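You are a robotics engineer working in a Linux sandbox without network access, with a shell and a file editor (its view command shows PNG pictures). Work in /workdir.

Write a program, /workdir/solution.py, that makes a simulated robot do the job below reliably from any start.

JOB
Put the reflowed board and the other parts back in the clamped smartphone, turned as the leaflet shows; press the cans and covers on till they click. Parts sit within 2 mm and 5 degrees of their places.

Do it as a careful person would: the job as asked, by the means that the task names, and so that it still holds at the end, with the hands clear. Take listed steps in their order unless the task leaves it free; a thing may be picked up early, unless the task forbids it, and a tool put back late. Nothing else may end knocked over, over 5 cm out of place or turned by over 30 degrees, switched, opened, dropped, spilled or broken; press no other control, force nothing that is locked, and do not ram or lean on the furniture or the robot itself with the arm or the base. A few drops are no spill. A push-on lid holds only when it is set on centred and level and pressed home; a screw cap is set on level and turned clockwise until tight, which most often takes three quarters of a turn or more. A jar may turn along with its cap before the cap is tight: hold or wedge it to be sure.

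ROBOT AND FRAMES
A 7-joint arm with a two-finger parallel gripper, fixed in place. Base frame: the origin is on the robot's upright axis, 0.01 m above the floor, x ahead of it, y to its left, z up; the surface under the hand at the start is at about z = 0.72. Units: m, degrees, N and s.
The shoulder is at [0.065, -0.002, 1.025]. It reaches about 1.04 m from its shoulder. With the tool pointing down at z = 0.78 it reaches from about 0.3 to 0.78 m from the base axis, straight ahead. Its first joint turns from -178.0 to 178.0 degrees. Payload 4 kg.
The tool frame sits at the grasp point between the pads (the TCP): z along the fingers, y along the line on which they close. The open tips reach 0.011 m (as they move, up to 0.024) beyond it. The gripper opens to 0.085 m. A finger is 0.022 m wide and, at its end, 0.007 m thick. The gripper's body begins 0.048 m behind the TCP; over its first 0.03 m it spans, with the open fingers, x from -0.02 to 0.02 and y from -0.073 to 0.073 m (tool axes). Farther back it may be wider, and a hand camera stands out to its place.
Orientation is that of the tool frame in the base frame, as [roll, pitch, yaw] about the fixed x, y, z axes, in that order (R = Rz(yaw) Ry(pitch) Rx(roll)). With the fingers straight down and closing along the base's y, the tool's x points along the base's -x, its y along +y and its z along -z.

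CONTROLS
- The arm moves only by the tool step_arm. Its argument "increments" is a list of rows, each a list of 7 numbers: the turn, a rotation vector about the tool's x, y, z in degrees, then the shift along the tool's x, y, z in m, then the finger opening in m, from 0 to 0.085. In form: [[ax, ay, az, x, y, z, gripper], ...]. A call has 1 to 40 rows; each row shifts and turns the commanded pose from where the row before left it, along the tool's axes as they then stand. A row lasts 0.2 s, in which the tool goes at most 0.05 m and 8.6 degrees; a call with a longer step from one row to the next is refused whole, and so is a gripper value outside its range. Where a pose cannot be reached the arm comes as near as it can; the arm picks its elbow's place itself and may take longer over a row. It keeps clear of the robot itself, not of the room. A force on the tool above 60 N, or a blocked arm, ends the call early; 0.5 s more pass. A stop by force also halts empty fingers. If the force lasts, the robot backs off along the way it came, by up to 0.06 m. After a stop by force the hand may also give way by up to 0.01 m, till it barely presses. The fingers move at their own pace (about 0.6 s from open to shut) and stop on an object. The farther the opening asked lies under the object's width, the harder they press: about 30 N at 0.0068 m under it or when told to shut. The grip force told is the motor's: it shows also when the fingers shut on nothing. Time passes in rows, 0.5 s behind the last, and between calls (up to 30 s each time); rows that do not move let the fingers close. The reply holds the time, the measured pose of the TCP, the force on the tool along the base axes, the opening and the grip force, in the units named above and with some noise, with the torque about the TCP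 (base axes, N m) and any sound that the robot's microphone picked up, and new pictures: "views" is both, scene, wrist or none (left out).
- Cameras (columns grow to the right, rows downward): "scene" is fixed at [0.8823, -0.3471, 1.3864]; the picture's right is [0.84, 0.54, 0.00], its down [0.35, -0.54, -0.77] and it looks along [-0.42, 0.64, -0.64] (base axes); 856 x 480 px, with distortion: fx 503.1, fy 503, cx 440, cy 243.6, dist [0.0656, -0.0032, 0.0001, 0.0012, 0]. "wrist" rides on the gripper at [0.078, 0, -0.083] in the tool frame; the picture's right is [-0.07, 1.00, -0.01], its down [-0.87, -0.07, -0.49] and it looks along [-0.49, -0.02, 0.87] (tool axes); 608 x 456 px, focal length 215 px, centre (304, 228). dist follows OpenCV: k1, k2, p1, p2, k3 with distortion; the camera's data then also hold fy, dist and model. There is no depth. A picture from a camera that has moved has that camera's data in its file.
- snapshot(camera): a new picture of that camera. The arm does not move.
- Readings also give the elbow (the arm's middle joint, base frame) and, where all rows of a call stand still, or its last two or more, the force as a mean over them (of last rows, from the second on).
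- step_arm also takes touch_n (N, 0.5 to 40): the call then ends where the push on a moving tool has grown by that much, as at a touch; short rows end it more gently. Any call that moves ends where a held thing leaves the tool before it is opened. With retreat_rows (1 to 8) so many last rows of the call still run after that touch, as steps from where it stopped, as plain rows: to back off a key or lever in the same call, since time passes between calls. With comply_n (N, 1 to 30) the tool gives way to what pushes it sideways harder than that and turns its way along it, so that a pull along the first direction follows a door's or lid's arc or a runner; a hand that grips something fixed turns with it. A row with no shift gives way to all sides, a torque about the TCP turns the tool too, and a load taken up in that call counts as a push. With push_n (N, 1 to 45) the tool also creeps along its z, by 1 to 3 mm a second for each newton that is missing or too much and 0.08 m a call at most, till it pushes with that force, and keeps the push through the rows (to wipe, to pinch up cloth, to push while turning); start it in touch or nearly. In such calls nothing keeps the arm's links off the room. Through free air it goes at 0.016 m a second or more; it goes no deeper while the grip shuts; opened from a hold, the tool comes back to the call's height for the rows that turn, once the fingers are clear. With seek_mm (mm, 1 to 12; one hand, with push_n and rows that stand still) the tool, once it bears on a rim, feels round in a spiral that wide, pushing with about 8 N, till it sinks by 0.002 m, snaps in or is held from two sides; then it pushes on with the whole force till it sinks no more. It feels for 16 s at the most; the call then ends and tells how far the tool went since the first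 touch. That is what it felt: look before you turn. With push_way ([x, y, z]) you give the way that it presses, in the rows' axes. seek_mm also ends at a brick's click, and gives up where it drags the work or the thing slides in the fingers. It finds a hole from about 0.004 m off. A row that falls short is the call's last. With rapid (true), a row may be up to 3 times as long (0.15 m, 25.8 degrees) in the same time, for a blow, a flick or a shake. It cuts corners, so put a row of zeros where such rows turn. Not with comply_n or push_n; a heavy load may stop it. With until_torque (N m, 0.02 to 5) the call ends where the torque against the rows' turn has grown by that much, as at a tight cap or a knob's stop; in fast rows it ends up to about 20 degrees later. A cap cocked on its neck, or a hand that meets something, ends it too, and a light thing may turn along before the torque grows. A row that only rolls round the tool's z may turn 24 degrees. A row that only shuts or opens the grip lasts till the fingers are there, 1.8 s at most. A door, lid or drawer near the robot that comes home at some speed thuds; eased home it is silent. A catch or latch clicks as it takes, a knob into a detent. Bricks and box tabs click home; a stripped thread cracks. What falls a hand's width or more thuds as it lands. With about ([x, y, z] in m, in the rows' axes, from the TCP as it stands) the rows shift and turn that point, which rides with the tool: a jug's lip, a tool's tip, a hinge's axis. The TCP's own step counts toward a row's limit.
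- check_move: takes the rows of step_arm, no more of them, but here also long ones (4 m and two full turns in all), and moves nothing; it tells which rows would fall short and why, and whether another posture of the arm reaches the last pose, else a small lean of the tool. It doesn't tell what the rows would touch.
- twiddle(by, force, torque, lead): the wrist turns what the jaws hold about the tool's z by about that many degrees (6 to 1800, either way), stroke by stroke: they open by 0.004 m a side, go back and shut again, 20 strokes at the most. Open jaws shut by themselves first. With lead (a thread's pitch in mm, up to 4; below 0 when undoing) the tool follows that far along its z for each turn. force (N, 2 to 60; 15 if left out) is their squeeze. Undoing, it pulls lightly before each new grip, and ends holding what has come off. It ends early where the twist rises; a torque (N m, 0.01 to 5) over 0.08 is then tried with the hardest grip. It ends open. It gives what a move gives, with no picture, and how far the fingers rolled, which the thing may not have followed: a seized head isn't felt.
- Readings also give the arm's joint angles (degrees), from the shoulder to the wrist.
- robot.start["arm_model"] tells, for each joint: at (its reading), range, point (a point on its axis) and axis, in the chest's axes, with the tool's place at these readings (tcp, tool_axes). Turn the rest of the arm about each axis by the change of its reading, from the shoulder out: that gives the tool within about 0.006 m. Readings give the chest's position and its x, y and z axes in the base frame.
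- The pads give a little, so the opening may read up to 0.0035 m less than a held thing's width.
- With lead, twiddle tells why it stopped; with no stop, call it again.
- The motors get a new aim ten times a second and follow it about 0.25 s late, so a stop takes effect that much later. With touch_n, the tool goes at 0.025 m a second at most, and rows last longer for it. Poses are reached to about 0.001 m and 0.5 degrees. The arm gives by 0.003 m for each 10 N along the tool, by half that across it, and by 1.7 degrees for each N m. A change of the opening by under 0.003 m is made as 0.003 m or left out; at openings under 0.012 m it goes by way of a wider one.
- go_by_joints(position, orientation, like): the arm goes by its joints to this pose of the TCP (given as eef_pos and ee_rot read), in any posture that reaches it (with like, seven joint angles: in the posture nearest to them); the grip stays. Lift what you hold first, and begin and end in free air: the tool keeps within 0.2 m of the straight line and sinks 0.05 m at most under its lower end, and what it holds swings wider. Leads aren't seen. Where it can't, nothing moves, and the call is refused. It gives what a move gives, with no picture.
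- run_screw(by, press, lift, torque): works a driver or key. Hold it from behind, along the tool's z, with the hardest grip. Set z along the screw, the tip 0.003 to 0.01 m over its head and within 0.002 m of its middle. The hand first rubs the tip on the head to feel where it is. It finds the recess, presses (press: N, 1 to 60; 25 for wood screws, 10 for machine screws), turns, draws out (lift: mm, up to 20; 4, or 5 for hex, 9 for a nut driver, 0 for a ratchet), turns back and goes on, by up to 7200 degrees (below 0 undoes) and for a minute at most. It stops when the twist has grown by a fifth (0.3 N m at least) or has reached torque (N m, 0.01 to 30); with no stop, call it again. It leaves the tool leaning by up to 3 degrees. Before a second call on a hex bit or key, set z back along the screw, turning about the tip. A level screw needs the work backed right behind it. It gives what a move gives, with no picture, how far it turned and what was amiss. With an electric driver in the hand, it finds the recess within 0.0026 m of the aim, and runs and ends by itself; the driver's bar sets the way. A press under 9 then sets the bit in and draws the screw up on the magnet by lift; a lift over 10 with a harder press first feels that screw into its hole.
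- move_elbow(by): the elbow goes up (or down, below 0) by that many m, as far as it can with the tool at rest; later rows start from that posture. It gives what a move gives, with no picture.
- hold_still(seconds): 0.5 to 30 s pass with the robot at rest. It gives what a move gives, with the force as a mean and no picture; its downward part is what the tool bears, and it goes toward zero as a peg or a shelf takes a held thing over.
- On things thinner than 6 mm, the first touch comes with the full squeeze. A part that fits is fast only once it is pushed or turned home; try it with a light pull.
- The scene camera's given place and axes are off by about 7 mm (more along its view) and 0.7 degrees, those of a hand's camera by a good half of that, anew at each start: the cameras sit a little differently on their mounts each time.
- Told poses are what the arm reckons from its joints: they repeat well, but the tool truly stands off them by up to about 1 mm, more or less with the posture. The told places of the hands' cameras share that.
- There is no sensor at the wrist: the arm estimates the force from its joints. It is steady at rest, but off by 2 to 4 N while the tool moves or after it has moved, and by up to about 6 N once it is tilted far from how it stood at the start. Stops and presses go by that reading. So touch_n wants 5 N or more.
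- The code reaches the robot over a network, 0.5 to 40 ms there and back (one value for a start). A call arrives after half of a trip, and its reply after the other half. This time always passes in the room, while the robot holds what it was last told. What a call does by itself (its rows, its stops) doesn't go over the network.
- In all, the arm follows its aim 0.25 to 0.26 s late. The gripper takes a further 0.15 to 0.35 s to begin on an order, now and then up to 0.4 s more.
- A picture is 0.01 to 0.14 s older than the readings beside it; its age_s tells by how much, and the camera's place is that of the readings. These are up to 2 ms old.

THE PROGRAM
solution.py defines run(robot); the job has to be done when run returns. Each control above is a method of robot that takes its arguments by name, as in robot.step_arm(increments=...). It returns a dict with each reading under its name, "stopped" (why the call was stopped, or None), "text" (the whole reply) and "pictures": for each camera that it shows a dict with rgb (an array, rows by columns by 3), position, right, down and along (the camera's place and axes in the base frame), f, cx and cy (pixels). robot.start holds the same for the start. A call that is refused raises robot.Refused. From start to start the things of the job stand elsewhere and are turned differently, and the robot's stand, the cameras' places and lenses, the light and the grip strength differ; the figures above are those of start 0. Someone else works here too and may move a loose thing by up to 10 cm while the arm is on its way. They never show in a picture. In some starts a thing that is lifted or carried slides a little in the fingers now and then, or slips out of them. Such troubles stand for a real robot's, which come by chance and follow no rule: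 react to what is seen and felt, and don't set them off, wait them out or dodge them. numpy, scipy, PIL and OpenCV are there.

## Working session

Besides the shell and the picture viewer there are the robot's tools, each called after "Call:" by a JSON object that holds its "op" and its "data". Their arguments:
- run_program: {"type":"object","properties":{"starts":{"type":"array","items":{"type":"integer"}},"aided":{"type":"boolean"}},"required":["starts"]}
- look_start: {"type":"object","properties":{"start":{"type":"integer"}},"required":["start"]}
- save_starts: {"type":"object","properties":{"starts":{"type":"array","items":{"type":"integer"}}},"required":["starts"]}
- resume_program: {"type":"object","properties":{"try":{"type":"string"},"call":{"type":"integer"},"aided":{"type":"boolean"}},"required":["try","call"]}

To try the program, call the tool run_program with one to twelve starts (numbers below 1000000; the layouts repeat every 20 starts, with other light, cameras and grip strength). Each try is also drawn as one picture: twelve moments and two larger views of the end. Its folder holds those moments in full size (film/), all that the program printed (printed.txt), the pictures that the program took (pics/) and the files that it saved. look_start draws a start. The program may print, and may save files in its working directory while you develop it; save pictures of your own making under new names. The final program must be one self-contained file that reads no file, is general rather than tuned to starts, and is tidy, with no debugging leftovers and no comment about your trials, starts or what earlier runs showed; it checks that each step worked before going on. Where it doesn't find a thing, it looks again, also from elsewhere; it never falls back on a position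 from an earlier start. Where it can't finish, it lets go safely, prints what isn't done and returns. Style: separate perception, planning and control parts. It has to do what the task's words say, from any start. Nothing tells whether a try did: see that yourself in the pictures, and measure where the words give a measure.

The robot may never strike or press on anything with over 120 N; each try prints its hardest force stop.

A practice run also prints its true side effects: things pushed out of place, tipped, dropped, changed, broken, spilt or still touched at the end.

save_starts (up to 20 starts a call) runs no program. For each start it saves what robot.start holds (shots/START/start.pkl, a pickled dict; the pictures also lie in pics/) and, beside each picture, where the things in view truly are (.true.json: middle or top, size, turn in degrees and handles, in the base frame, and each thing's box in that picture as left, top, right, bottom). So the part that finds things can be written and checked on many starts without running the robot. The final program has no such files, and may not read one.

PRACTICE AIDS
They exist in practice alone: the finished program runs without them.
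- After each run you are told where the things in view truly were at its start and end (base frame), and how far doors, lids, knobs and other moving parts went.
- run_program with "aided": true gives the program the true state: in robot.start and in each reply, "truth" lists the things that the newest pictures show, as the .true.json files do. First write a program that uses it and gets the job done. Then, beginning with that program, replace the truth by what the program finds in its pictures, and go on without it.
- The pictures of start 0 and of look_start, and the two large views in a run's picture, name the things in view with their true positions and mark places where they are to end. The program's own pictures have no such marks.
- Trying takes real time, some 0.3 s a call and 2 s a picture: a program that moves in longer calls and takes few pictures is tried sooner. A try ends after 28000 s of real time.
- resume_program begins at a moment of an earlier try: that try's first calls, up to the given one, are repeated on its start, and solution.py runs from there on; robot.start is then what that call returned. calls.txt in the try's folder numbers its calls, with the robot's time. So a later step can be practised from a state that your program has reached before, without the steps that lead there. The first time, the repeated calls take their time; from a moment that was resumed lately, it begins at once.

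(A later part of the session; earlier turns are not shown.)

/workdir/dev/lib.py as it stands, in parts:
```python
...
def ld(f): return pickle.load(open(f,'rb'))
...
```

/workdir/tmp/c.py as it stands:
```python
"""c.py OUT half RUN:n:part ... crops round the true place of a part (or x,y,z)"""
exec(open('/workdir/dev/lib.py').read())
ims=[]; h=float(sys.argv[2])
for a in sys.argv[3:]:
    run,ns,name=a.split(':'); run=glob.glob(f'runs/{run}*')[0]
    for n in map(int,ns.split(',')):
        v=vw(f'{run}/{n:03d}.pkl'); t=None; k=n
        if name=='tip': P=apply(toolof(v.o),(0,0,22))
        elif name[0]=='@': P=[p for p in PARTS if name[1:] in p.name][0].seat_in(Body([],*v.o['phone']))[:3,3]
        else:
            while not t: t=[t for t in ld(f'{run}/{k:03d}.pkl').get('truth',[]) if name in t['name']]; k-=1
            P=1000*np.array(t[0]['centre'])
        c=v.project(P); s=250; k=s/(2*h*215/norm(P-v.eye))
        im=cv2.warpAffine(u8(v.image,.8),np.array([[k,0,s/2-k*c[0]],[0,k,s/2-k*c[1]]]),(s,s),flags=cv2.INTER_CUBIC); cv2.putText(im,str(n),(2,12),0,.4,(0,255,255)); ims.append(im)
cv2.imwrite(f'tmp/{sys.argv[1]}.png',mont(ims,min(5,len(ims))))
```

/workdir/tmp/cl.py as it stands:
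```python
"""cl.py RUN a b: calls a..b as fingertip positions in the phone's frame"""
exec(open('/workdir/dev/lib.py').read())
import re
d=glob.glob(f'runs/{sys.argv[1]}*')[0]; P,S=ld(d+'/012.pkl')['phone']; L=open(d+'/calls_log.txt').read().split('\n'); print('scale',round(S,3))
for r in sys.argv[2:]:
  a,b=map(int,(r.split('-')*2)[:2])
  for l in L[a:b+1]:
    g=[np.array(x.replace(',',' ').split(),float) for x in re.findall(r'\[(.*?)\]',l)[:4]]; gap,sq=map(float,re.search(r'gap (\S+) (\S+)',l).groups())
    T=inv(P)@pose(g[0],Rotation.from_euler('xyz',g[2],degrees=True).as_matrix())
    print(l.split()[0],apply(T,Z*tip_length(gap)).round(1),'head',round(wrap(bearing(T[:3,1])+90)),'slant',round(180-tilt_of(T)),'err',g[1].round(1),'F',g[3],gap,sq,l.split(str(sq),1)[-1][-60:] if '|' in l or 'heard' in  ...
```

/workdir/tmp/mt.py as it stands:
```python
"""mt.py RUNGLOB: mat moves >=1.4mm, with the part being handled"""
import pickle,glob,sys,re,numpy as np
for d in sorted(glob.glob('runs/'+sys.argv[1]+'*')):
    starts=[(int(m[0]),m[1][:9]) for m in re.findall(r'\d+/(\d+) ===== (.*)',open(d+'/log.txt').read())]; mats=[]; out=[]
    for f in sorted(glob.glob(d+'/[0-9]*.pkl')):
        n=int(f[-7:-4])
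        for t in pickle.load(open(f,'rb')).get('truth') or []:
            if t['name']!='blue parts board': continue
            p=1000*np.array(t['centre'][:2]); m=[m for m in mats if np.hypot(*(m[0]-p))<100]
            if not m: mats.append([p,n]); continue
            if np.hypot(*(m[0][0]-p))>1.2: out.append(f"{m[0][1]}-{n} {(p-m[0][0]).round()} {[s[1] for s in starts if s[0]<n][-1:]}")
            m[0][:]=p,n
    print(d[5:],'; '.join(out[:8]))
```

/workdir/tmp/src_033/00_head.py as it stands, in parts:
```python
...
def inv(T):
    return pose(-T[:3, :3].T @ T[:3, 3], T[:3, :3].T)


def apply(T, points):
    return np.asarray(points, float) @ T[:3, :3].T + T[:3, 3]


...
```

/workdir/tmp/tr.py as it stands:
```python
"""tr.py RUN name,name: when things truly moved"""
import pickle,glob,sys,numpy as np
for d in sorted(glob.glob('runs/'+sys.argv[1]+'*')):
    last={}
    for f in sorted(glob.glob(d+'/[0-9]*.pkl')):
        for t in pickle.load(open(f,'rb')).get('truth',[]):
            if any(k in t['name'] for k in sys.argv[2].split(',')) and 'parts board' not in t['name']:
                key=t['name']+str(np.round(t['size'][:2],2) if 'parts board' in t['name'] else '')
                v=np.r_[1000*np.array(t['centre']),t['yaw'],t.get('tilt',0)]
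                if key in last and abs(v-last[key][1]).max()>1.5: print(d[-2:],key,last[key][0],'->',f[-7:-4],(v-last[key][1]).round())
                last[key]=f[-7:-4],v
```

Call:
{"op": "run_program", "data": {"starts": [97,91,81,84,87,93,95,96,86,99], "aided": true}}

```text
start 97: the program ran to its end; ended at 1035 s after 871 calls; force stops 0; side effects: none; picture: runs/035_start97/film.png
truly, at the start (base frame, m): reflowed main board middle [0.443, 0.562, 0.749], turned -18.0 degrees; main camera middle [0.426, 0.494, 0.75], turned -35.0 degrees; wide camera middle [0.332, 0.54, 0.75], turned -2.0 degrees; macro camera middle [0.382, 0.521, 0.75], turned 157.0 degrees; earpiece middle [0.265, 0.505, 0.749], turned -14.0 degrees; coin motor middle [0.286, 0.557, 0.749], turned -7.0 degrees; audio jack middle [0.36, 0.466, 0.749], turned 64.0 degrees; loudspeaker middle [0.404, 0.446, 0.749], turned -23.0 degrees; port board middle [0.371, 0.387, 0.749], turned -12.0 degrees; phone battery middle [0.694, 0.327, 0.749], turned 159.0 degrees; card tray middle [0.575, 0.182, 0.748], turned -51.0 degrees; large shield can middle [0.381, 0.585, 0.747], turned 161.0 degrees; small shield can middle [0.322, 0.609, 0.747], turned -116.0 degrees; board cover middle [0.631, 0.247, 0.746], turned -37.0 degrees; lower cover middle [0.286, 0.422, 0.746], turned 169.0 degrees; back cover middle [0.604, 0.097, 0.742], turned -125.0 degrees
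truly, at the end (base frame, m): card tray middle [0.559, 0.384, 0.76], turned -42.0 degrees; back cover middle [0.518, 0.371, 0.766], turned -42.0 degrees; blue parts board middle [0.339, 0.495, 0.74], turned -23.0 degrees; blue parts board middle [0.684, 0.223, 0.74], turned -39.0 degrees; leaflet middle [0.7, 0.582, 0.859], turned -45.0 degrees

start 91: the program ran to its end; ended at 1022 s after 862 calls; force stops 0; side effects: none; picture: runs/035_start91/film.png
truly, at the start (base frame, m): reflowed main board middle [0.411, 0.389, 0.736], turned -78.0 degrees; main camera middle [0.352, 0.358, 0.738], turned -100.0 degrees; wide camera middle [0.34, 0.41, 0.737], turned -42.0 degrees; macro camera middle [0.267, 0.453, 0.737], turned 95.0 degrees; selfie camera middle [0.312, 0.515, 0.737], turned -79.0 degrees; earpiece middle [0.256, 0.501, 0.736], turned -69.0 degrees; coin motor middle [0.324, 0.463, 0.736], turned 122.0 degrees; audio jack middle [0.28, 0.398, 0.737], turned 9.0 degrees; loudspeaker middle [0.289, 0.345, 0.737], turned -62.0 degrees; port board middle [0.224, 0.336, 0.737], turned 100.0 degrees; phone battery middle [0.665, 0.164, 0.737], turned 105.0 degrees; card tray middle [0.507, 0.054, 0.735], turned -58.0 degrees; large shield can middle [0.392, 0.452, 0.734], turned 106.0 degrees; small shield can middle [0.377, 0.516, 0.734], turned 17.0 degrees; board cover middle [0.579, 0.103, 0.734], turned 124.0 degrees; lower cover middle [0.201, 0.424, 0.734], turned -74.0 degrees
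truly, at the end (base frame, m): card tray middle [0.525, 0.26, 0.747], turned -50.0 degrees; back cover middle [0.482, 0.254, 0.754], turned -51.0 degrees; blue parts board middle [0.629, 0.063, 0.728], turned -55.0 degrees; blue parts board middle [0.295, 0.429, 0.728], turned -77.0 degrees; leaflet middle [0.711, 0.399, 0.851], turned -53.0 degrees

start 81: the program ran to its end; ended at 1046 s after 851 calls; force stops 0; side effects: none; picture: runs/035_start81/film.png
truly, at the start (base frame, m): reflowed main board middle [0.648, 0.274, 0.753], turned 61.0 degrees; main camera middle [0.587, 0.263, 0.754], turned -89.0 degrees; wide camera middle [0.589, 0.315, 0.754], turned -99.0 degrees; loudspeaker middle [0.535, 0.267, 0.753], turned -78.0 degrees; port board middle [0.475, 0.277, 0.753], turned -76.0 degrees; phone battery middle [0.675, -0.024, 0.753], turned -98.0 degrees; card tray middle [0.504, -0.032, 0.752], turned -82.0 degrees; large shield can middle [0.648, 0.334, 0.751], turned 93.0 degrees; small shield can middle [0.65, 0.395, 0.751], turned 176.0 degrees; board cover middle [0.575, -0.029, 0.75], turned 89.0 degrees; lower cover middle [0.473, 0.354, 0.75], turned 88.0 degrees; back cover middle [0.509, -0.294, 0.742], turned 70.0 degrees; blue parts board middle [0.555, 0.337, 0.745], turned -92.0 degrees
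truly, at the end (base frame, m): back cover middle [0.606, 0.093, 0.769], turned -92.0 degrees; blue parts board middle [0.605, -0.083, 0.745], turned -83.0 degrees; blue parts board middle [0.555, 0.337, 0.745], turned -92.0 degrees; leaflet middle [0.88, 0.056, 0.88], turned -91.0 degrees

start 84: the program ran to its end; ended at 1240 s after 963 calls; force stops 0; side effects: none; picture: runs/035_start84/film.png
truly, at the start (base frame, m): reflowed main board middle [0.342, 0.415, 0.751], turned 117.0 degrees; main camera middle [0.268, 0.34, 0.752], turned -29.0 degrees; wide camera middle [0.279, 0.41, 0.752], turned -48.0 degrees; macro camera middle [0.247, 0.443, 0.752], turned 102.0 degrees; earpiece middle [0.238, 0.377, 0.751], turned -50.0 degrees; loudspeaker middle [0.309, 0.375, 0.751], turned 110.0 degrees; port board middle [0.213, 0.308, 0.751], turned 122.0 degrees; phone battery middle [0.585, 0.157, 0.752], turned -22.0 degrees; card tray middle [0.452, 0.06, 0.75], turned -75.0 degrees; large shield can middle [0.305, 0.463, 0.749], turned -48.0 degrees; small shield can middle [0.268, 0.508, 0.749], turned -136.0 degrees; board cover middle [0.512, 0.098, 0.749], turned -73.0 degrees; lower cover middle [0.164, 0.371, 0.749], turned 138.0 degrees; back cover middle [0.682, 0.011, 0.744], turned -15.0 degrees; blue parts board middle [0.556, 0.069, 0.743], turned -54.0 degrees; leaflet middle [0.659, 0.438, 0.875], turned -44.0 degrees
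truly, at the end (base frame, m): card tray middle [0.484, 0.297, 0.761], turned -44.0 degrees; back cover middle [0.446, 0.286, 0.766], turned -44.0 degrees; blue parts board middle [0.238, 0.405, 0.743], turned -51.0 degrees; blue parts board middle [0.556, 0.069, 0.743], turned -54.0 degrees; leaflet middle [0.659, 0.438, 0.875], turned -44.0 degrees

start 87: the program ran to its end; ended at 1428 s after 1237 calls; force stops 12, the hardest at 79 N; side effects: none; picture: runs/035_start87/film.png
truly, at the start (base frame, m): reflowed main board middle [0.564, -0.09, 0.754], turned -102.0 degrees; main camera middle [0.502, -0.099, 0.756], turned -109.0 degrees; wide camera middle [0.509, -0.048, 0.755], turned -88.0 degrees; macro camera middle [0.514, 0.003, 0.755], turned -103.0 degrees; earpiece middle [0.462, 0.06, 0.754], turned -87.0 degrees; coin motor middle [0.457, 0.008, 0.754], turned -95.0 degrees; audio jack middle [0.453, -0.043, 0.755], turned -9.0 degrees; loudspeaker middle [0.449, -0.09, 0.755], turned 87.0 degrees; port board middle [0.38, -0.083, 0.755], turned 111.0 degrees; phone battery middle [0.589, -0.411, 0.755], turned 101.0 degrees; card tray middle [0.411, -0.368, 0.753], turned -108.0 degrees; large shield can middle [0.573, -0.028, 0.752], turned 90.0 degrees; small shield can middle [0.579, 0.035, 0.752], turned 178.0 degrees; board cover middle [0.498, -0.393, 0.752], turned -106.0 degrees; lower cover middle [0.39, 0.01, 0.752], turned 92.0 degrees; back cover middle [0.461, -0.585, 0.746], turned -111.0 degrees
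truly, at the end (base frame, m): back cover middle [0.522, -0.229, 0.771], turned -96.0 degrees; blue parts board middle [0.476, -0.019, 0.746], turned -95.0 degrees; blue parts board middle [0.502, -0.451, 0.746], turned -101.0 degrees; leaflet middle [0.796, -0.274, 0.87], turned -93.0 degrees
Not done: the back cover is not fitted, because the arm was stopped (stopped in row 1: the force on the tool passed its limit at 62 N (the readings are from after the stop); the commanded pose is now the measured one).

start 93: the program ran to its end; ended at 1048 s after 861 calls; force stops 0; side effects: none; picture: runs/035_start93/film.png
truly, at the start (base frame, m): reflowed main board middle [0.726, -0.028, 0.751], turned 110.0 degrees; main camera middle [0.665, -0.053, 0.752], turned 108.0 degrees; wide camera middle [0.655, -0.004, 0.752], turned -68.0 degrees; audio jack middle [0.603, -0.015, 0.751], turned -6.0 degrees; loudspeaker middle [0.615, -0.063, 0.751], turned -110.0 degrees; port board middle [0.546, -0.077, 0.751], turned 99.0 degrees; phone battery middle [0.645, -0.354, 0.752], turned 121.0 degrees; card tray middle [0.474, -0.388, 0.75], turned 86.0 degrees; large shield can middle [0.708, 0.036, 0.749], turned 109.0 degrees; small shield can middle [0.693, 0.097, 0.749], turned -160.0 degrees; board cover middle [0.555, -0.381, 0.749], turned -85.0 degrees; lower cover middle [0.526, 0.011, 0.749], turned 108.0 degrees; back cover middle [0.584, -0.588, 0.743], turned -153.0 degrees; blue parts board middle [0.615, 0.012, 0.743], turned -76.0 degrees
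truly, at the end (base frame, m): back cover middle [0.638, -0.221, 0.768], turned -94.0 degrees; blue parts board middle [0.582, -0.428, 0.743], turned -77.0 degrees; blue parts board middle [0.616, 0.01, 0.743], turned -77.0 degrees; leaflet middle [0.886, -0.319, 0.865], turned -87.0 degrees

start 95: the program ran to its end; ended at 1075 s after 868 calls; force stops 0; side effects: none; picture: runs/035_start95/film.png
truly, at the start (base frame, m): reflowed main board middle [0.608, 0.334, 0.741], turned 45.0 degrees; main camera middle [0.489, 0.353, 0.743], turned 66.0 degrees; wide camera middle [0.579, 0.431, 0.742], turned 67.0 degrees; macro camera middle [0.563, 0.386, 0.742], turned -150.0 degrees; earpiece middle [0.546, 0.501, 0.741], turned -103.0 degrees; coin motor middle [0.528, 0.453, 0.741], turned 77.0 degrees; audio jack middle [0.509, 0.405, 0.742], turned -25.0 degrees; loudspeaker middle [0.542, 0.335, 0.742], turned -123.0 degrees; port board middle [0.427, 0.387, 0.742], turned -77.0 degrees; phone battery middle [0.684, 0.03, 0.742], turned 109.0 degrees; card tray middle [0.493, 0.015, 0.74], turned 97.0 degrees; large shield can middle [0.629, 0.387, 0.739], turned 74.0 degrees; small shield can middle [0.651, 0.446, 0.739], turned 157.0 degrees; board cover middle [0.586, 0.016, 0.739], turned 81.0 degrees; lower cover middle [0.463, 0.47, 0.739], turned -115.0 degrees; back cover middle [0.646, -0.152, 0.734], turned -74.0 degrees
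truly, at the end (base frame, m): card tray middle [0.631, 0.164, 0.752], turned -91.0 degrees; back cover middle [0.595, 0.187, 0.758], turned -91.0 degrees; blue parts board middle [0.538, 0.423, 0.733], turned -111.0 degrees; blue parts board middle [0.602, -0.036, 0.733], turned -86.0 degrees; leaflet middle [0.879, 0.161, 0.859], turned -90.0 degrees

start 96: the program ran to its end; ended at 1568 s after 1219 calls; force stops 0; side effects: none; picture: runs/035_start96/film.png
truly, at the start (base frame, m): reflowed main board middle [0.47, 0.444, 0.749], turned -63.0 degrees; main camera middle [0.426, 0.401, 0.75], turned 151.0 degrees; wide camera middle [0.397, 0.446, 0.75], turned 129.0 degrees; macro camera middle [0.371, 0.482, 0.75], turned 100.0 degrees; earpiece middle [0.298, 0.494, 0.749], turned -47.0 degrees; coin motor middle [0.327, 0.453, 0.749], turned -55.0 degrees; audio jack middle [0.355, 0.415, 0.749], turned -172.0 degrees; loudspeaker middle [0.381, 0.372, 0.749], turned -64.0 degrees; port board middle [0.329, 0.342, 0.749], turned 151.0 degrees; phone battery middle [0.729, 0.281, 0.749], turned 148.0 degrees; card tray middle [0.61, 0.145, 0.748], turned 147.0 degrees; large shield can middle [0.435, 0.498, 0.747], turned 131.0 degrees; small shield can middle [0.399, 0.549, 0.747], turned -153.0 degrees; board cover middle [0.665, 0.204, 0.746], turned -33.0 degrees; lower cover middle [0.276, 0.412, 0.746], turned -49.0 degrees; back cover middle [0.827, 0.093, 0.741], turned -14.0 degrees
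truly, at the end (base frame, m): card tray middle [0.591, 0.332, 0.759], turned -43.0 degrees; back cover middle [0.552, 0.32, 0.765], turned -43.0 degrees; blue parts board middle [0.358, 0.442, 0.74], turned -56.0 degrees; blue parts board middle [0.719, 0.187, 0.74], turned -39.0 degrees; leaflet middle [0.747, 0.504, 0.871], turned -43.0 degrees

start 86: the program ran to its end; ended at 1009 s after 841 calls; force stops 0; side effects: none; picture: runs/035_start86/film.png
truly, at the start (base frame, m): reflowed main board middle [0.454, 0.564, 0.75], turned -35.0 degrees; main camera middle [0.448, 0.505, 0.751], turned -56.0 degrees; wide camera middle [0.403, 0.526, 0.751], turned -180.0 degrees; earpiece middle [0.291, 0.524, 0.75], turned -10.0 degrees; audio jack middle [0.377, 0.48, 0.75], turned 60.0 degrees; loudspeaker middle [0.42, 0.461, 0.75], turned -9.0 degrees; port board middle [0.39, 0.404, 0.75], turned 1.0 degrees; phone battery middle [0.668, 0.276, 0.751], turned 155.0 degrees; card tray middle [0.532, 0.159, 0.749], turned -45.0 degrees; large shield can middle [0.405, 0.592, 0.748], turned 155.0 degrees; small shield can middle [0.35, 0.62, 0.748], turned 52.0 degrees; board cover middle [0.601, 0.209, 0.748], turned -61.0 degrees; lower cover middle [0.307, 0.442, 0.748], turned 154.0 degrees; back cover middle [0.684, 0.136, 0.747], turned 146.0 degrees
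truly, at the end (base frame, m): card tray middle [0.583, 0.351, 0.76], turned -46.0 degrees; back cover middle [0.543, 0.341, 0.766], turned -46.0 degrees; blue parts board middle [0.648, 0.185, 0.742], turned -44.0 degrees; blue parts board middle [0.364, 0.508, 0.742], turned -26.0 degrees; leaflet middle [0.789, 0.41, 0.865], turned -48.0 degrees

start 99: the program ran to its end; ended at 1051 s after 852 calls; force stops 0; side effects: none; picture: runs/035_start99/film.png
truly, at the start (base frame, m): reflowed main board middle [0.382, 0.548, 0.754], turned -43.0 degrees; main camera middle [0.313, 0.518, 0.756], turned 0.0 degrees; wide camera middle [0.357, 0.489, 0.756], turned -51.0 degrees; macro camera middle [0.271, 0.553, 0.755], turned 136.0 degrees; audio jack middle [0.278, 0.474, 0.755], turned 50.0 degrees; loudspeaker middle [0.324, 0.438, 0.755], turned -43.0 degrees; port board middle [0.272, 0.387, 0.755], turned 138.0 degrees; phone battery middle [0.651, 0.355, 0.755], turned 141.0 degrees; card tray middle [0.496, 0.247, 0.754], turned 103.0 degrees; large shield can middle [0.329, 0.588, 0.752], turned 150.0 degrees; small shield can middle [0.275, 0.627, 0.752], turned -122.0 degrees; board cover middle [0.572, 0.288, 0.752], turned 129.0 degrees; lower cover middle [0.196, 0.447, 0.752], turned -25.0 degrees; back cover middle [0.671, 0.212, 0.751], turned 119.0 degrees; blue parts board middle [0.623, 0.258, 0.746], turned -52.0 degrees; blue parts board middle [0.269, 0.506, 0.746], turned -36.0 degrees
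truly, at the end (base frame, m): card tray middle [0.512, 0.409, 0.766], turned -40.0 degrees; back cover middle [0.47, 0.394, 0.772], turned -40.0 degrees; blue parts board middle [0.623, 0.258, 0.746], turned -52.0 degrees; blue parts board middle [0.27, 0.506, 0.746], turned -36.0 degrees; leaflet middle [0.658, 0.616, 0.862], turned -41.0 degrees
```

```bash
cd /workdir; awk '/===== back cover/{f=1} f' runs/035_start87/log.txt | grep -v "earlier\|TROUBLE the arm" | cut -c1-150 | sed -n 1,24p; for s in 97 91 81 84 87 93 95 96 86 99; do echo $s $(grep -c ===== runs/035_start$s/log.txt) $(grep -h "TROUBLE" runs/035_start$s/log.txt | cut -d' ' -f3-8 | sort | uniq -c | tr '\n' ';') drags $(grep -c " drag " runs/035_start$s/log.txt); done
```

```text
823/120 ===== back cover 54.036
825/121 recognise back cover [0.65 0.89 335 0.89 0.84 0.73] [-0.2 0.2 2.2 -0 3.6 4]
825/121 grasp [-0.06 -0 18.12] 90 lean 0 depth 5.269 cost 5.167
829/123 measure 0.947 529 [-0 0.5 2 0 3.8 4] level -26.884
840/123 gripped [0.77 0.15 0.85 0.13 0.15 -0.26] -0.0121 19.
844/124 held 0.802 257 [-0.71 0.2 1.66] [-0.21 0.57 0.54]
844/124   phone 0 0 [0 0 0 0 0 0]
850/124 release [0.66 0.06 0.12] 18.7
851/124 opened 3.5 0 [-0.3 0 -0.3]
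858/126   phone 0 0 [0 0 0 0 0 0]
858/126 inspect 0.912 514 0.933 [-0.05 -0.17 0.48 0.11 0.2 -0.07] true [-0.2 -0.2 1.9 -0.3 0]
877/126   ! heard: snap stopped in row 1: the force on the tool passed its limit at 79 N (the readings are from after the stop); the commanded pose is
878/126 opened 2. 0.2 [-0.6 -1.5 1.6]
881/126 ===== back cover 56.972
885/128 search [0.63 0.97 625 0.93 0.84 0.97] [-0.7 -0.2 -1.3 0.1 0.2 0]
889/130   phone 1. 33 [-0.26 0.14 0 0 0 0.04]
889/130 inspect 0.941 544 0.921 [-0.11 0.04 -0.47 0.39 -0.21 -0.05] true [-0.3 0.8 0.9 -0.3 0]
909/130   ! stopped in row 1: the force on the tool passed its limit at 62 N (the readings are from after the stop); the commanded pose is now the mea
910/130 opened 2. 0 [-0.4 1.2 1.1]
913/130 ===== back cover 60.174
917/132 search [0.62 0.97 621 0.93 0.87 0.97] [-0.7 -0.3 -1.1 0.1 0.4 0]
921/134   phone 0.939 33 [-0.21 -0.03 0 0 0 0.02]
921/134 inspect 0.927 548 0.917 [-0.12 0.22 -0.61 0.17 -0.31 -0] true [-0.3 0.8 0.9 -0.3 0]
941/134   ! stopped in row 1: the force on the tool passed its limit at 62 N (the readings are from after the stop); the commanded pose is now the mea
97 18 1 the fingers did not get hold; drags 0
91 17 drags 0
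81 17 drags 0
84 20 1 the fingers did not get hold; drags 1
87 28 12 the arm was stopped (stopped in; drags 1
93 17 drags 0
95 18 1 the fingers did not get hold; drags 0
96 28 1 it is not flush in its; 1 it is not to be seen; 1 it slipped out of the fingers; 1 the fingers did not get hold; drags 8
86 17 drags 0
99 17 drags 0
```

```bash
cd /workdir && export OMP_NUM_THREADS=1; python tmp/cl.py 035_start87 863-878 2>&1 | cut -c1-120;  python tmp/cl.py 035_start87 904-909 2>&1 | cut -c1-120; for n in "small shield" "large shield" "lower cover" "board cover" "back cover"; do echo -n "$n: "; for d in runs/03[45]_start*; do awk -v n="$n" '/=====/{f=index($0,n)} f&&/ press /{gsub(/\]/,""); printf "%s(%s) ", $NF, substr($4,1,4)}' $d/log.txt; done; echo; done
```

```text
scale 1.03
863 [-0.2 -0.   7.1] head 90 slant 0 err [0.  0.2 0.4] F [-0.1  0.2  1.1] 0.0 32.6 
864 [-0.3 -0.   5.9] head 90 slant 0 err [0.  0.2 0.7] F [0.1 0.3 2.7] 0.0 30.7 
865 [-0.2  0.1  5.8] head 90 slant 0 err [0.1 0.2 2.1] F [-0.6  0.7  5.2] 0.0 30.7 
866 [-0.1  0.4  5.8] head 90 slant 0 err [0.4 0.  4.6] F [-1.3  1.   8.5] 0.0 31.0 
867 [-0.   0.6  5.6] head 90 slant 0 err [0.5 0.  6.9] F [-2.1  1.2 13.9] 0.0 30.9 
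868 [-0.1  0.7  5.6] head 90 slant 0 err [0.5 0.2 9.4] F [-3.3  1.8 17.4] 0.0 31.0 
869 [-0.1  0.8  5.2] head 90 slant 0 err [ 0.6  0.2 11.5] F [-4.4  2.1 21. ] 0.0 31.1 
870 [-0.1  0.8  5.1] head 90 slant 0 err [ 0.6  0.2 13.9] F [-6.   2.8 26.3] 0.0 30.6 
871 [-0.1  0.8  5. ] head 90 slant 0 err [ 0.6  0.2 16.3] F [-7.3  3.5 30. ] 0.0 30.7 
872 [-0.1  0.8  5. ] head 90 slant 0 err [ 0.6  0.2 18.8] F [-8.9  4.4 35.4] 0.0 31.3 
873 [-0.1  0.7  4.9] head 90 slant 0 err [ 0.5  0.2 21.2] F [-10.1   4.8  39.1] 0.0 30.7 
874 [-0.1  0.7  4.9] head 90 slant 0 err [ 0.5  0.2 23.7] F [-11.6   5.7  44.2] 0.0 31.0 
875 [-0.1  0.7  4.9] head 90 slant 0 err [ 0.5  0.2 26.2] F [-12.6   6.1  47.8] 0.0 31.4 
876 [-0.1  0.7  4.8] head 90 slant 0 err [ 0.5  0.2 28.6] F [-14.4   6.9  53.3] 0.0 31.3 
877 [0.2 0.7 4.6] head 90 slant 0 err [ 0.6 -0.2 30.9] F [-2.6 -0.5  5.4] 0.0 30.6  after the stop); the commanded pose 
878 [0.6 0.7 4.8] head 90 slant 0 err [-0.1 -0.4  0.3] F [-0.6 -1.5  1.6] 2.0 0.2 
scale 1.03
904 [0.4 0.4 4. ] head 90 slant 0 err [ 0.2 -0.4 19.3] F [-10.4   6.3  36. ] 0.0 30.5 
905 [0.4 0.4 4. ] head 90 slant 0 err [ 0.2 -0.4 21.8] F [-12.    7.   41.3] 0.0 31.0 
906 [0.4 0.4 4. ] head 90 slant 0 err [ 0.2 -0.4 24.3] F [-13.2   7.6  44.9] 0.0 30.9 
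907 [0.3 0.3 4. ] head 90 slant 0 err [ 0.1 -0.2 26.8] F [-15.    8.3  50.2] 0.0 31.0 
908 [0.3 0.3 4. ] head 90 slant 0 err [ 0.1 -0.2 29.3] F [-15.9   9.   53.9] 0.0 30.8 
909 [0.6 0.4 4.5] head 90 slant 0 err [ 0.3 -0.6 32.3] F [-2.7  2.3  6.3] 0.0 30.4 
small shield: 5.3(0.77) 13.1(0.65) 10.6(0.87) 9.3(0.75) 12.5(0.97) 13.5(0.85) 9.3(0.87) 5.5(0.77) 5.1(0.82) 9.2(0.86) 15.4(0.84) 14.8(1.00) 6.4(0.96) 15.9(0.90) 10(0.86) 10.4(0.60) 
large shield: 26.9(0.67) 7.1(0.65) 20.7(0.98) 27.3(0.84) 29.5(0.88) 19.6(0.96) 11.4(0.89) 9.4(0.78) 27.7(0.94) 13.1(0.96) 19.7(0.83) 14.8(1.12) 19(0.96) 30.1(0.70) 22.1(1.08) 18.1(1.11) 
lower cover: 22.3(1.08) 20.7(0.94) 17.3(1.08) 17.8(0.90) 17.1(0.82) 26.5(1.24) 16.7(1.02) 22.3(1.13) 16.4(1.12) 17.4(1.16) 28.3(0.89) 24.1(1.09) 24.5(1.07) 15(1.22) 16.9(1.12) 20.6(0.86) 
board cover: 10.3(0.99) 18.7(1.19) 17.6(1.24) 20.7(1.30) 15.2(1.22) 14.4(1.30) 25.2(0.89) 27.5(1.01) 16.5(1.13) 29.2(1.12) 17.2(0.96) 25.8(1.19) 24(1.22) 23.4(0.99) 21.6(1.04) 21.3(1.04) 
back cover: 17.4(0.20) 16.9(0.26) 25.4(0.56) 17.9(0.69) 27.6(0.63) 26.1(0.56) 23.4(0.67) 13.5(0.50) 34.7(0.24) 17.4(0.41) 17.5(0.55) 28.6(0.34) 29.1(0.3) 18.9(0.44) 
```

```bash
cd /workdir && export OMP_NUM_THREADS=1; for s in 97 84 95 96; do python dev/st.py 035_start$s 2>&1 | tr '|' '\n' | cut -c1-170 | head -22; done
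```

```text
97 EARPIECE #67 @-270,-66,-16 t0 q1.0 see3 grasp(d4.8)
84 EARPIECE #67 @-226,-87,-16 t0 q1.0 see2 grasp(d4.4)
84 AUDIO JACK #85 @-179,20,-16 t90 q0.7 see87 pinch0>68(t22,d6.5) tch-0.6
#87 @-176,20,-16 t0 q0.9 see4 grasp(d3.6) tch-0.8
95 BACK COVER #123 @325,57,-28 t5 q1.0 see6 grasp(d6.2)
96 PORT BOARD #82 @-8,-57,-1 t0 q0.7 see1
96 AUDIO JACK #89 @-118,-55,-28 t33 q0.7 see10 drag4
#91 @-117,-56,-28 t30 q0.8 see15 pinch43>40(t0,d2.1) tch0.1
#93 @-145,35,-15 t0 q0.9 see3 grasp(d3.9) tch-0.6
96 CARD TRAY #138 @54,38,-29 t24 q0.8 see24 pinch3>25(t0,d3.3) gap3.0 !nohold
#142 q0.7 see22 pinch18>40(t0,d2.7) tch-0.0
#144 @164,-87,-17 t0 q0.7 see4 grasp(d7.3)
96 BACK COVER #150 @356,22,-29 t3 q0.9 see4 drag0
#152 @351,19,-29 t3 q1.0 see4 drag-1
#154 @351,17,-29 t3 q1.0 see4 drag-1
#156 @351,11,-29 t4 q0.9 see4 grasp(d3.1) tch-0.7
```

```bash
cd /workdir && export OMP_NUM_THREADS=1; grep -B3 "did not get hold" runs/035_start{97,84,95}/log.txt -h | cut -c1-150; echo; awk '/===== card tray/{c++} c==1' runs/035_start96/log.txt | cut -c1-150 | head -16;  awk '/===== audio/{c++} c==1' runs/035_start84/log.txt | cut -c1-150 | head -16; grep -n " press " runs/035_start84/log.txt | tail -1
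```

```text
381/63 grasp [0 0 23.28] 0 lean 0 depth 4.803 cost 5.487
385/65 measure 1. 177 [-0.7 0.5 -0.1 -0.5 0 0] level -16.335
394/65 gripped [0.09 0.01 0.13 -0.1 -0 0] 5.619 0
394/65 TROUBLE the fingers did not get hold of it
--
370/63 grasp [-0 -0 23.3] 180 lean 0 depth 4.442 cost 5.099
374/65 measure 1. 176 [0.1 0.4 0.9 0.2 0.1 0] level -15.431
383/65 gripped [-0.2 -0.13 0.29 -0.1 0.1 -0.15] 3.152 0.1
383/65 TROUBLE the fingers did not get hold of it
--
799/121 measure 0.91 588 [-1 0 3.7 -0.3 6.4 5] level -25.241
808/121 touched 3.213 [1 0.6 -0.8]
810/121 gripped [-0.08 0.15 -4.46 0.19 -0.13 -0.19] -2.492 0.7
810/121 TROUBLE the fingers did not get hold of it

914/132 ===== card tray 73.737
916/133 recognise card tray [0.71 0.98 148 0.9 0.89 0.8] [0.9 -0.5 2.5 -0.1 1.1 0]
916/133 grasp [20.33 0 18.81] 180 lean 0 depth 7.294 cost 14.34
920/135 measure 0.926 296 [0.7 -0.2 1.1 0 0.2 0] level -15.809
930/135 gripped [0.35 0.11 0.2 0.1 0 0.1] 0.0836 19.1
934/136 held 0.699 123 [0.67 -0.2 -1.04] [-0.04 -0.15 -0.71]
934/136   phone 0.823 741 [0.04 0.07 -0 0 0 0.14]
942/136 feed 0 0.7 True [21.9 -1.11 -0.41 0.12 -0.41 -0.1] [2.7 0.49 -0.1]
949/136 feed 0 -0.3 True [21.74 0.1 0.06 0.02 -0.21 0] [1.45 -1.1 -0.7]
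956/136 feed 0 1.7 True [21.77 -0.04 1.53 0.02 -0.31 0] [1.74 -0.83 -1.7]
963/136 feed 1 0.7 False [21.5 0.74 0.83 0.12 -0.31 -0.1] [1.76 -0.12 -1.9]
964/136 fed True [21.42 0.71 0.96 0.02 -0.51 -0.1] [5.07 -0.86 -1.7]
982/136 pushed -2.272 [14.7 1.9 -1.51]
985/136 TROUBLE it is not flush in its slot
499/80 ===== audio jack 43.83
501/81 recognise audio jack None None
505/83    earlier 0.658 0.815 0.0833 60 0.0211 [0.3 -0.2 3.5 -7.8 177 180]
505/83    earlier 0.658 0.815 0.0545 55 0.0173 [0.3 -0.2 3.5 -7.8 177 180]
505/83    earlier 0.658 0.815 0.529 87 0.235 [0.3 -0.2 3.5 -7.8 177 180]
505/83 search [0.65 0.81 151 0.94 0.93 0.66] [0.3 -0.2 3.5 -7.8 177 180]
505/83 pinch 0 150.98 to 68. 90.635 tilt 180. 112. depth 3.815
515/83 touched -0.727 [-2 -0.3 -0.8]
519/83 gripped [0.17 0.48 -0.07 -0.1 -0 0.16] -0.225 16.2
532/83 release [0.01 -0.09 0.7] 16.
533/83 opened 6.4 0.1 [-0.3 0.2 1.2]
255:956/136 press True 0.678 [-5.6 -4.4 23.4]
```

```bash
cd /workdir && export OMP_NUM_THREADS=1; for d in runs/03[345]_start*; do echo -n "${d#runs/}: "; awk '/=====/{f=index($0,"card tray")} f&&/ (held|feed|fed|pushed) /{ if($2=="held") printf "held %s %s %s %s %s %s %s; ",$3,$5,$6,$7,$8,$9,$10; if($2=="feed") printf "%s,%s %s %s; ",$3,$4,substr($5,1,1),$6; if($2=="fed") printf "fed %s %s; ",substr($3,1,1),$4; if($2=="pushed") printf "P %s | ",$3 }' $d/log.txt; echo; done | cut -c1-330; python tmp/cl.py 035_start97 389-396 | cut -c1-120; python tmp/tr.py 035_start84 audio | head -4;  python tmp/c.py k105 22 "035_start96:136:card tray" 035_start84:9,10,11,81:audio 035_start96:79,80:port
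```

```text
033_start62: held 0.729 [0.22 0.08 -0.35] [0 -0.53 -1.01]; 0,0.7 F [21.15; fed F [6.2; P -0.772 | 
033_start68: held 0.735 [0.08 0.38 -0.12] [-0.04 -0.32 -0.96]; 0,0.7 F [19.39; fed F [6.15; P -0.601 | 
033_start69: held 0.75 [0.21 -0.23 -0.42] [-0.04 -0.54 -0.52]; 0,0.7 T [26.7; 0,-0.3 F [21.29; fed F [6.04; P -0.989 | 
034_start72: held 0.877 [0.35 0.18 -1.24] [-0.12 0.37 1.71]; 0,0.7 F [22.15; fed F [5.98; P -1.167 | 
034_start74: held 0.712 [0.18 -0.61 -0.84] [0.05 -0.57 -0.38]; 0,0.7 F [18.5; fed F [5.75; P -0.725 | 
034_start77: 
034_start78: held 0.695 [0.19 -0.16 -0.48] [0.08 -0.54 0.79]; 0,0.7 F [21.63; fed F [5.74; P -0.452 | 
034_start83: held 0.913 [0.62 -0.34 -0.28] [-0.09 -0.28 -0.4]; 0,0.7 T [26.99; 0,-0.3 F [21.69; fed F [6.05; P -0.597 | 
034_start90: held 0.721 [0.23 0.12 -0.92] [0.22 -0.69 -1.3]; 0,0.7 F [21.56; fed F [6.15; P -0.887 | 
035_start81: held 0.603 [0.02 -0.8 0.04] [-0.06 -0.39 3.78]; 0,0.7 F [19.18; fed F [5.86; P 0.273 | 
035_start84: held 0.767 [0 0.15 -0.16] [0.12 -0.42 -0.9]; 0,0.7 F [18.32; fed F [5.94; P 0.0134 | 
035_start86: held 0.647 [-0.07 0.37 -0.61] [-0.03 0.52 -2]; 0,0.7 F [19.82; fed T [14.7; P -0.112 | 
035_start87: held 0.637 [0.09 -0.05 0.06] [-0.06 -0.63 0.46]; 0,0.7 T [26.58; 0,-0.3 F [20.9; fed F [5.66; P -0.692 | 
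035_start91: held 0.59 [0.12 0.23 -0.29] [0.17 -0.49 -1.22]; 0,0.7 F [22; fed F [5.64; P -1.001 | 
035_start93: held 0.938 [0.31 0.49 -0.62] [-0.06 0.19 0.68]; 0,0.7 F [20.5; fed F [6.16; P -0.629 | 
035_start95: held 0.939 [0.52 1.02 -0.72] [-0.07 0.15 4.74]; 0,0.7 F [21.13; fed F [6.35; P -1.124 | 
035_start96: held 0.699 [0.67 -0.2 -1.04] [-0.04 -0.15 -0.71]; 0,0.7 T [21.9; 0,-0.3 T [21.74; 0,1.7 T [21.77; 1,0.7 F [21.5; fed T [21.42; P -2.272 | held 0.723 [0.21 -0.18 0.27] [-0.01 -0.73 0.25]; 0,0.7 T [25.63; 0,-0.3 F [20.34; fed F [6.18; P -0.773 | 
035_start97: held 0.768 [0.31 -0.3 -0.57] [-0.04 -0.47 1.37]; 0,0.7 F [20.54; fed F [5.26; P -0.221 | 
035_start99: held 0.783 [0.21 -0.29 0.28] [-0.08 -0.44 0.69]; 0,0.7 T [27.21; 0,-0.3 F [22.13; fed F [5.71; P -0.577 | 
scale 1.028
389 [-278.   -69.1  -13.9] head 27 slant 0 err [ 0.3 -0.   0.4] F [ 1.7 -2.7  1.4] 18.9 0.1 
390 [-278.1  -69.4  -17.3] head 27 slant 0 err [ 0.1 -0.1 -0.1] F [ 1.3 -2.4  1.6] 18.9 0.1 
391 [-278.1  -69.4  -17.5] head 27 slant 0 err [ 0.1 -0.1 -0.1] F [ 1.3 -2.4  1.6] 13.5 0.1 
392 [-278.1  -69.3  -17.5] head 27 slant 0 err [ 0.1 -0.  -0.1] F [ 1.3 -2.3  1.6] 10.8 0.0 
393 [-278.1  -69.3  -17.6] head 27 slant 0 err [ 0.1 -0.  -0.1] F [ 1.4 -2.4  1.6] 6.9 0.1 
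394 [-278.1  -69.3  -17.5] head 27 slant 0 err [ 0.1 -0.  -0.1] F [ 1.5 -2.5  1.7] 12.3 0.0 
395 [-278.1  -69.3  -17.4] head 27 slant 0 err [ 0.1 -0.  -0.1] F [ 1.4 -2.4  1.7] 15.3 0.1 
396 [-278.2  -69.4  -11.6] head 27 slant 0 err [-0.1 -0.  -0.2] F [-0.3 -2.8 -0.8] 15.3 0.0 
84 audio jack 047 -> 053 [  -5.   -6.   -7. -183.  180.]
84 audio jack 083 -> 084 [168. -25.   9. 103. -90.]
84 audio jack 085 -> 086 [  2.  -1.  -2. -35. -90.]
84 audio jack 089 -> 090 [  49. -151.   30.   20.    0.]
```

View /workdir/tmp/k105.png

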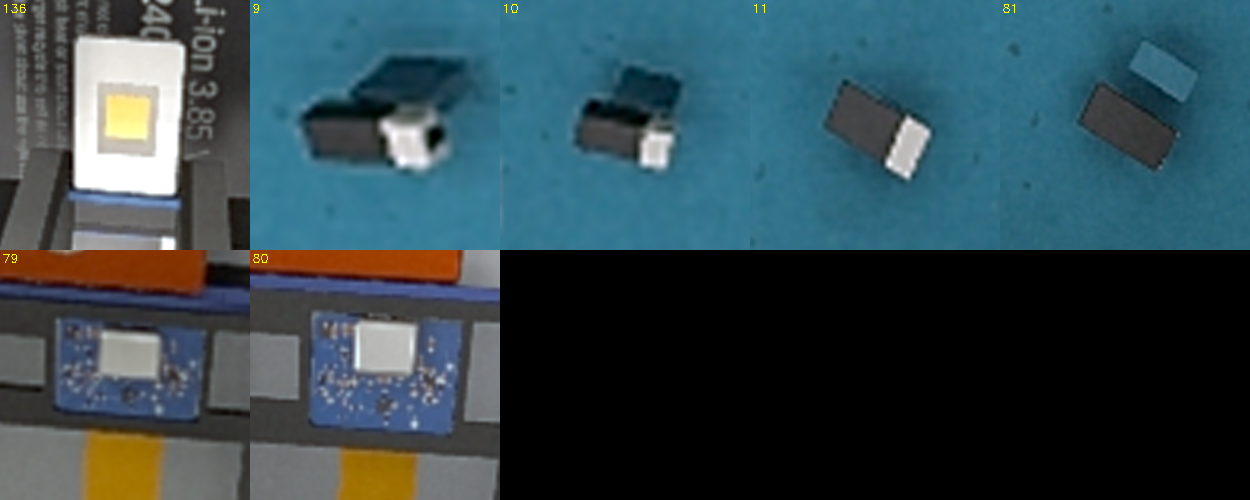

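```bash
cd /workdir && export OMP_NUM_THREADS=1; python tmp/mt.py '035_start*' 2>&1 | cut -c1-150 | head -20; awk '/===== macro/{f=1} /===== selfie/{f=0} f' runs/035_start84/log.txt | cut -c1-140 | head -16; python - <<'E'
exec(open('/workdir/dev/lib.py').read())
o=ld('runs/035_start84/047.pkl'); PT=o['phone'][0]
for n in (47,48,49,50,51,52,53):
  print(n,[(t['name'][:8],apply(inv(PT),1000*np.array(t['centre'])).round().tolist()) for t in ld(f'runs/035_start84/{n:03d}.pkl')['truth'] if any(k in t['name'] for k in ('audio','macro','blue'))])
E
```

```text
035_start81 
035_start84 44-48 [-1. -1.] ['macro cam']
035_start86 109-110 [1. 1.] ['board cov']
035_start87 
035_start91 
035_start93 18-22 [ 1. -2.] ['reflowed ']
035_start95 117-119 [-3.  0.] ['back cove']
035_start96 13-20 [ 1. -2.] ['reflowed ']
035_start97 75-78 [-2.  0.] ['port boar']; 105-108 [-3.  0.] ['lower cov']
035_start99 
235/44 ===== macro camera 32.791
237/45 recognise macro camera [0.47 0.89 91 0.74 0.75 0.58] [0.4 -0.2 -0.1 -0.5 0 0]
237/45 grasp [0 -7 23.25] 90 lean 0 depth 5.001 cost 4.672
241/47 measure 0.806 175 [0.4 -0.4 0.6 -0.8 0 0] level -15.795
250/47 gripped [-0.45 0.14 -0.33 -0.1 -0 0.11] 0.0917 22.8
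254/48 held 0.692 52 [-0.02 -0.32 0.6] [-0.03 0.17 -0.09]
254/48   phone 0.832 582 [-0.23 -0.01 0 -0 0 0.01]
261/48 release [0.04 -0.24 -0.13] 22.9
262/48 opened 3.2 0.2 [-0.7 0.4 -0.1]
269/50   phone 0.853 1601 [-0.06 0.23 0 0 -0 -0.04]
269/50 inspect 0.793 150 0.785 [-0.2 0.3 0.45 3.58 0.73 -0.04] true [0.2 0.3 -0.5 1.3 0]
277/50 felt -0.189
279/50 ===== main camera 34.094
281/51 recognise main camera [0.81 0.74 141 0.88 0.86 0.62] [-0 0.3 -1.3 -0.4 0.2 0]
281/51 grasp [0 7 23.15] 90 lean 0 depth 5.931 cost 4.589
285/53 measure 0.861 273 [0.1 0.2 0.5 0.1 0 0] level -15.863
47 [('macro ca', [-252.0, -28.0, -12.0]), ('audio ja', [-305.0, -73.0, -13.0])]
48 [('macro ca', [-21.0, 30.0, 19.0]), ('blue par', [-233.0, -61.0, -21.0])]
49 [('macro ca', [-21.0, 30.0, 1.0]), ('blue par', [-233.0, -61.0, -21.0])]
50 [('macro ca', [-21.0, 30.0, 1.0]), ('blue par', [-233.0, -61.0, -21.0]), ('blue par', [230.0, -79.0, -21.0])]
51 [('blue par', [-233.0, -61.0, -21.0]), ('blue par', [230.0, -79.0, -21.0])]
52 [('blue par', [-233.0, -61.0, -21.0]), ('blue par', [230.0, -79.0, -21.0])]
53 [('audio ja', [-305.0, -81.0, -20.0])]
```

```bash
cd /workdir && export OMP_NUM_THREADS=1; cat tmp/cl.py | cut -c1-400; for s in 034_start72 034_start74 034_start83 034_start90 035_start81 035_start84 035_start86 035_start91 035_start93 035_start96 035_start97; do n=$(grep " press " runs/$s/log.txt | tail -1 | cut -d/ -f1); echo -n "$s "; python tmp/cl.py $s $((n-8))-$n | tail -9 | tr -d '[]' | awk '$16>2{printf "%s:%s ", $16, $4}'; echo; done
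```

```text
"""cl.py RUN a b: calls a..b as fingertip positions in the phone's frame"""
exec(open('/workdir/dev/lib.py').read())
import re
d=glob.glob(f'runs/{sys.argv[1]}*')[0]; P,S=ld(d+'/012.pkl')['phone']; L=open(d+'/calls_log.txt').read().split('\n'); print('scale',round(S,3))
for r in sys.argv[2:]:
  a,b=map(int,(r.split('-')*2)[:2])
  for l in L[a:b+1]:
    g=[np.array(x.replace(',',' ').split(),float) for x in re.findall(r'\[(.*?)\]',l)[:4]]; gap,sq=map(float,re.search(r'gap (\S+) (\S+)',l).groups())
    T=inv(P)@pose(g[0],Rotation.from_euler('xyz',g[2],degrees=True).as_matrix())
    print(l.split()[0],apply(T,Z*tip_length(gap)).round(1),'head',round(wrap(bearing(T[:3,1])+90)),'slant',round(180-tilt_of(T)),'err',g[1].round(1),'F',g[3],gap,sq,l.split(str(sq),1)[-1][-60:] if '|' in l or 'heard' in l else '')
034_start72 2.1:5.6 3.2:5.6 7.5:5.5 11.:5.5 14.:5.4 17.4:4.4 
034_start74 3.6:4.9 6.6:4.7 11.6:4.7 14.8:4.6 16.9:3.8 
034_start83 3.6:6. 6.5:5.9 11.4:5.7 14.5:5.4 17.9:4.6 
034_start90 4.4:5.9 7.9:5.8 13.1:5.7 16.4:5.7 21.2:5.5 24.4:5.5 27.6:4.3 
035_start81 3.9:5.4 7.2:5.3 11.9:5.2 15.1:5.1 18.6:5. 23.6:4.9 26.1:3.8 
035_start84 5.8:5.2 11.1:5.1 15.:5. 18.9:4.9 23.4:3.7 
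035_start86 5.1:5.4 9.3:5.3 13.5:4.7 
035_start91 4.5:5.6 8.:5.5 13.4:5.4 17.2:5.3 21.2:5.2 26.9:5.2 30.7:4.9 34.7:4.2 
035_start93 2.3:5.6 4.2:5.5 8.4:5.4 11.6:5.3 14.4:5.3 17.4:4.7 
035_start96 2.6:5.3 6.:5.2 9.8:5.1 13.8:5. 18.2:4.9 21.1:4.8 24.2:4.8 28.6:4. 
035_start97 2.2:5.4 4.3:5.4 7.4:5.3 11.6:5.2 14.9:5.1 19.4:5. 22.7:5. 25.9:4.9 29.1:4. 
```

```bash
cd /workdir && export OMP_NUM_THREADS=1; awk '/===== back/{f=1} f' runs/035_start96/log.txt | cut -c1-150 | head -22; awk '/===== back/{f=1} f' runs/035_start95/log.txt | cut -c1-150 | head -14; python tmp/c.py k106 110 "035_start96:150,152,154,156:back" 035_start95:119,121,123,125:back 035_start93:117:back
```

```text
1103/147 ===== back cover 90.544
1105/148 recognise back cover [0.58 0.92 332 0.97 0.89 0.75] [-0.7 -0.2 2.1 -0.5 4 3]
1113/148 drag -0.582 [-18.93 -15.75 -4.34 0 0 0]
1116/148 ===== back cover 92.017
1120/150 search [0.53 0.97 659 0.97 0.89 0.94] [-0.8 -0.4 1.8 -0.4 3.7 3]
1127/150 drag 0.25 [-4.23 -24.46 -3 0 0 0]
1130/150 ===== back cover 96.2
1134/152 search [0.67 0.96 666 0.98 0.9 1.01] [-0.6 -0 2.5 -0.2 4.4 3]
1142/152 drag -0.75 [-24.86 0.29 -2.67 0 0 0]
1145/152 ===== back cover 100.269
1149/154 search [0.6 0.97 660 0.94 0.88 0.97] [-0.8 -0.2 2.2 -0 4.5 3]
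1157/154 drag -0.508 [-19.03 -15.83 -3.48 0 0 0]
1160/154 ===== back cover 104.171
1164/156 search [0.57 0.96 656 0.98 0.91 0.95] [-0.7 0.2 2 -0.4 3.6 4]
1164/156 grasp [-0.18 -47.69 20.55] 90 lean 9. depth 3.072 cost 13.216
1168/158 measure 0.95 424 [-0.3 0.2 2.4 -0.3 4.4 4] level -26.619
1177/158 touched -0.683 [-0.3 -0.7 -0.9]
1179/158 gripped [0.29 0.57 0.5 0.02 -0.22 0.08] 0.315 17.6
1183/159 held 0.868 319 [0.19 -0.86 0.45] [-0.03 -0.03 -0.63]
1183/159   phone 0 0 [0 0 0 0 0 0]
1189/159 release [0.16 0.04 0.19] 18.2
1190/159 opened 3.2 0 [-0.7 -0.2 0.9]
793/118 ===== back cover 57.985
795/119 recognise back cover [0.64 0.99 334 0.98 0.89 0.83] [-0.8 0 3.4 -0.4 5.6 5]
795/119 grasp [0 22.5 17.2] 90 lean 0 depth 6.196 cost 2.801
799/121 measure 0.91 588 [-1 0 3.7 -0.3 6.4 5] level -25.241
808/121 touched 3.213 [1 0.6 -0.8]
810/121 gripped [-0.08 0.15 -4.46 0.19 -0.13 -0.19] -2.492 0.7
810/121 TROUBLE the fingers did not get hold of it
811/121 opened 3.3 0 [2.8 -0.2 0.7]
814/121 ===== back cover 58.443
818/123 search [0.68 0.98 639 0.99 0.89 1.03] [-0.7 0.8 3.6 0.2 6.1 5]
818/123 grasp [-0 45 17.2] 90 lean 0 depth 6.196 cost 3.199
822/125 measure 0.92 553 [-0.5 0.8 4.1 0.3 6.4 5] level -24.816
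832/125 gripped [0.05 2.39 1.13 -0.45 0.19 -0.13] -0.392 18.6
836/126 held 0.901 222 [-0.3 0.01 1.61] [-0.42 -0.1 0.09]
```

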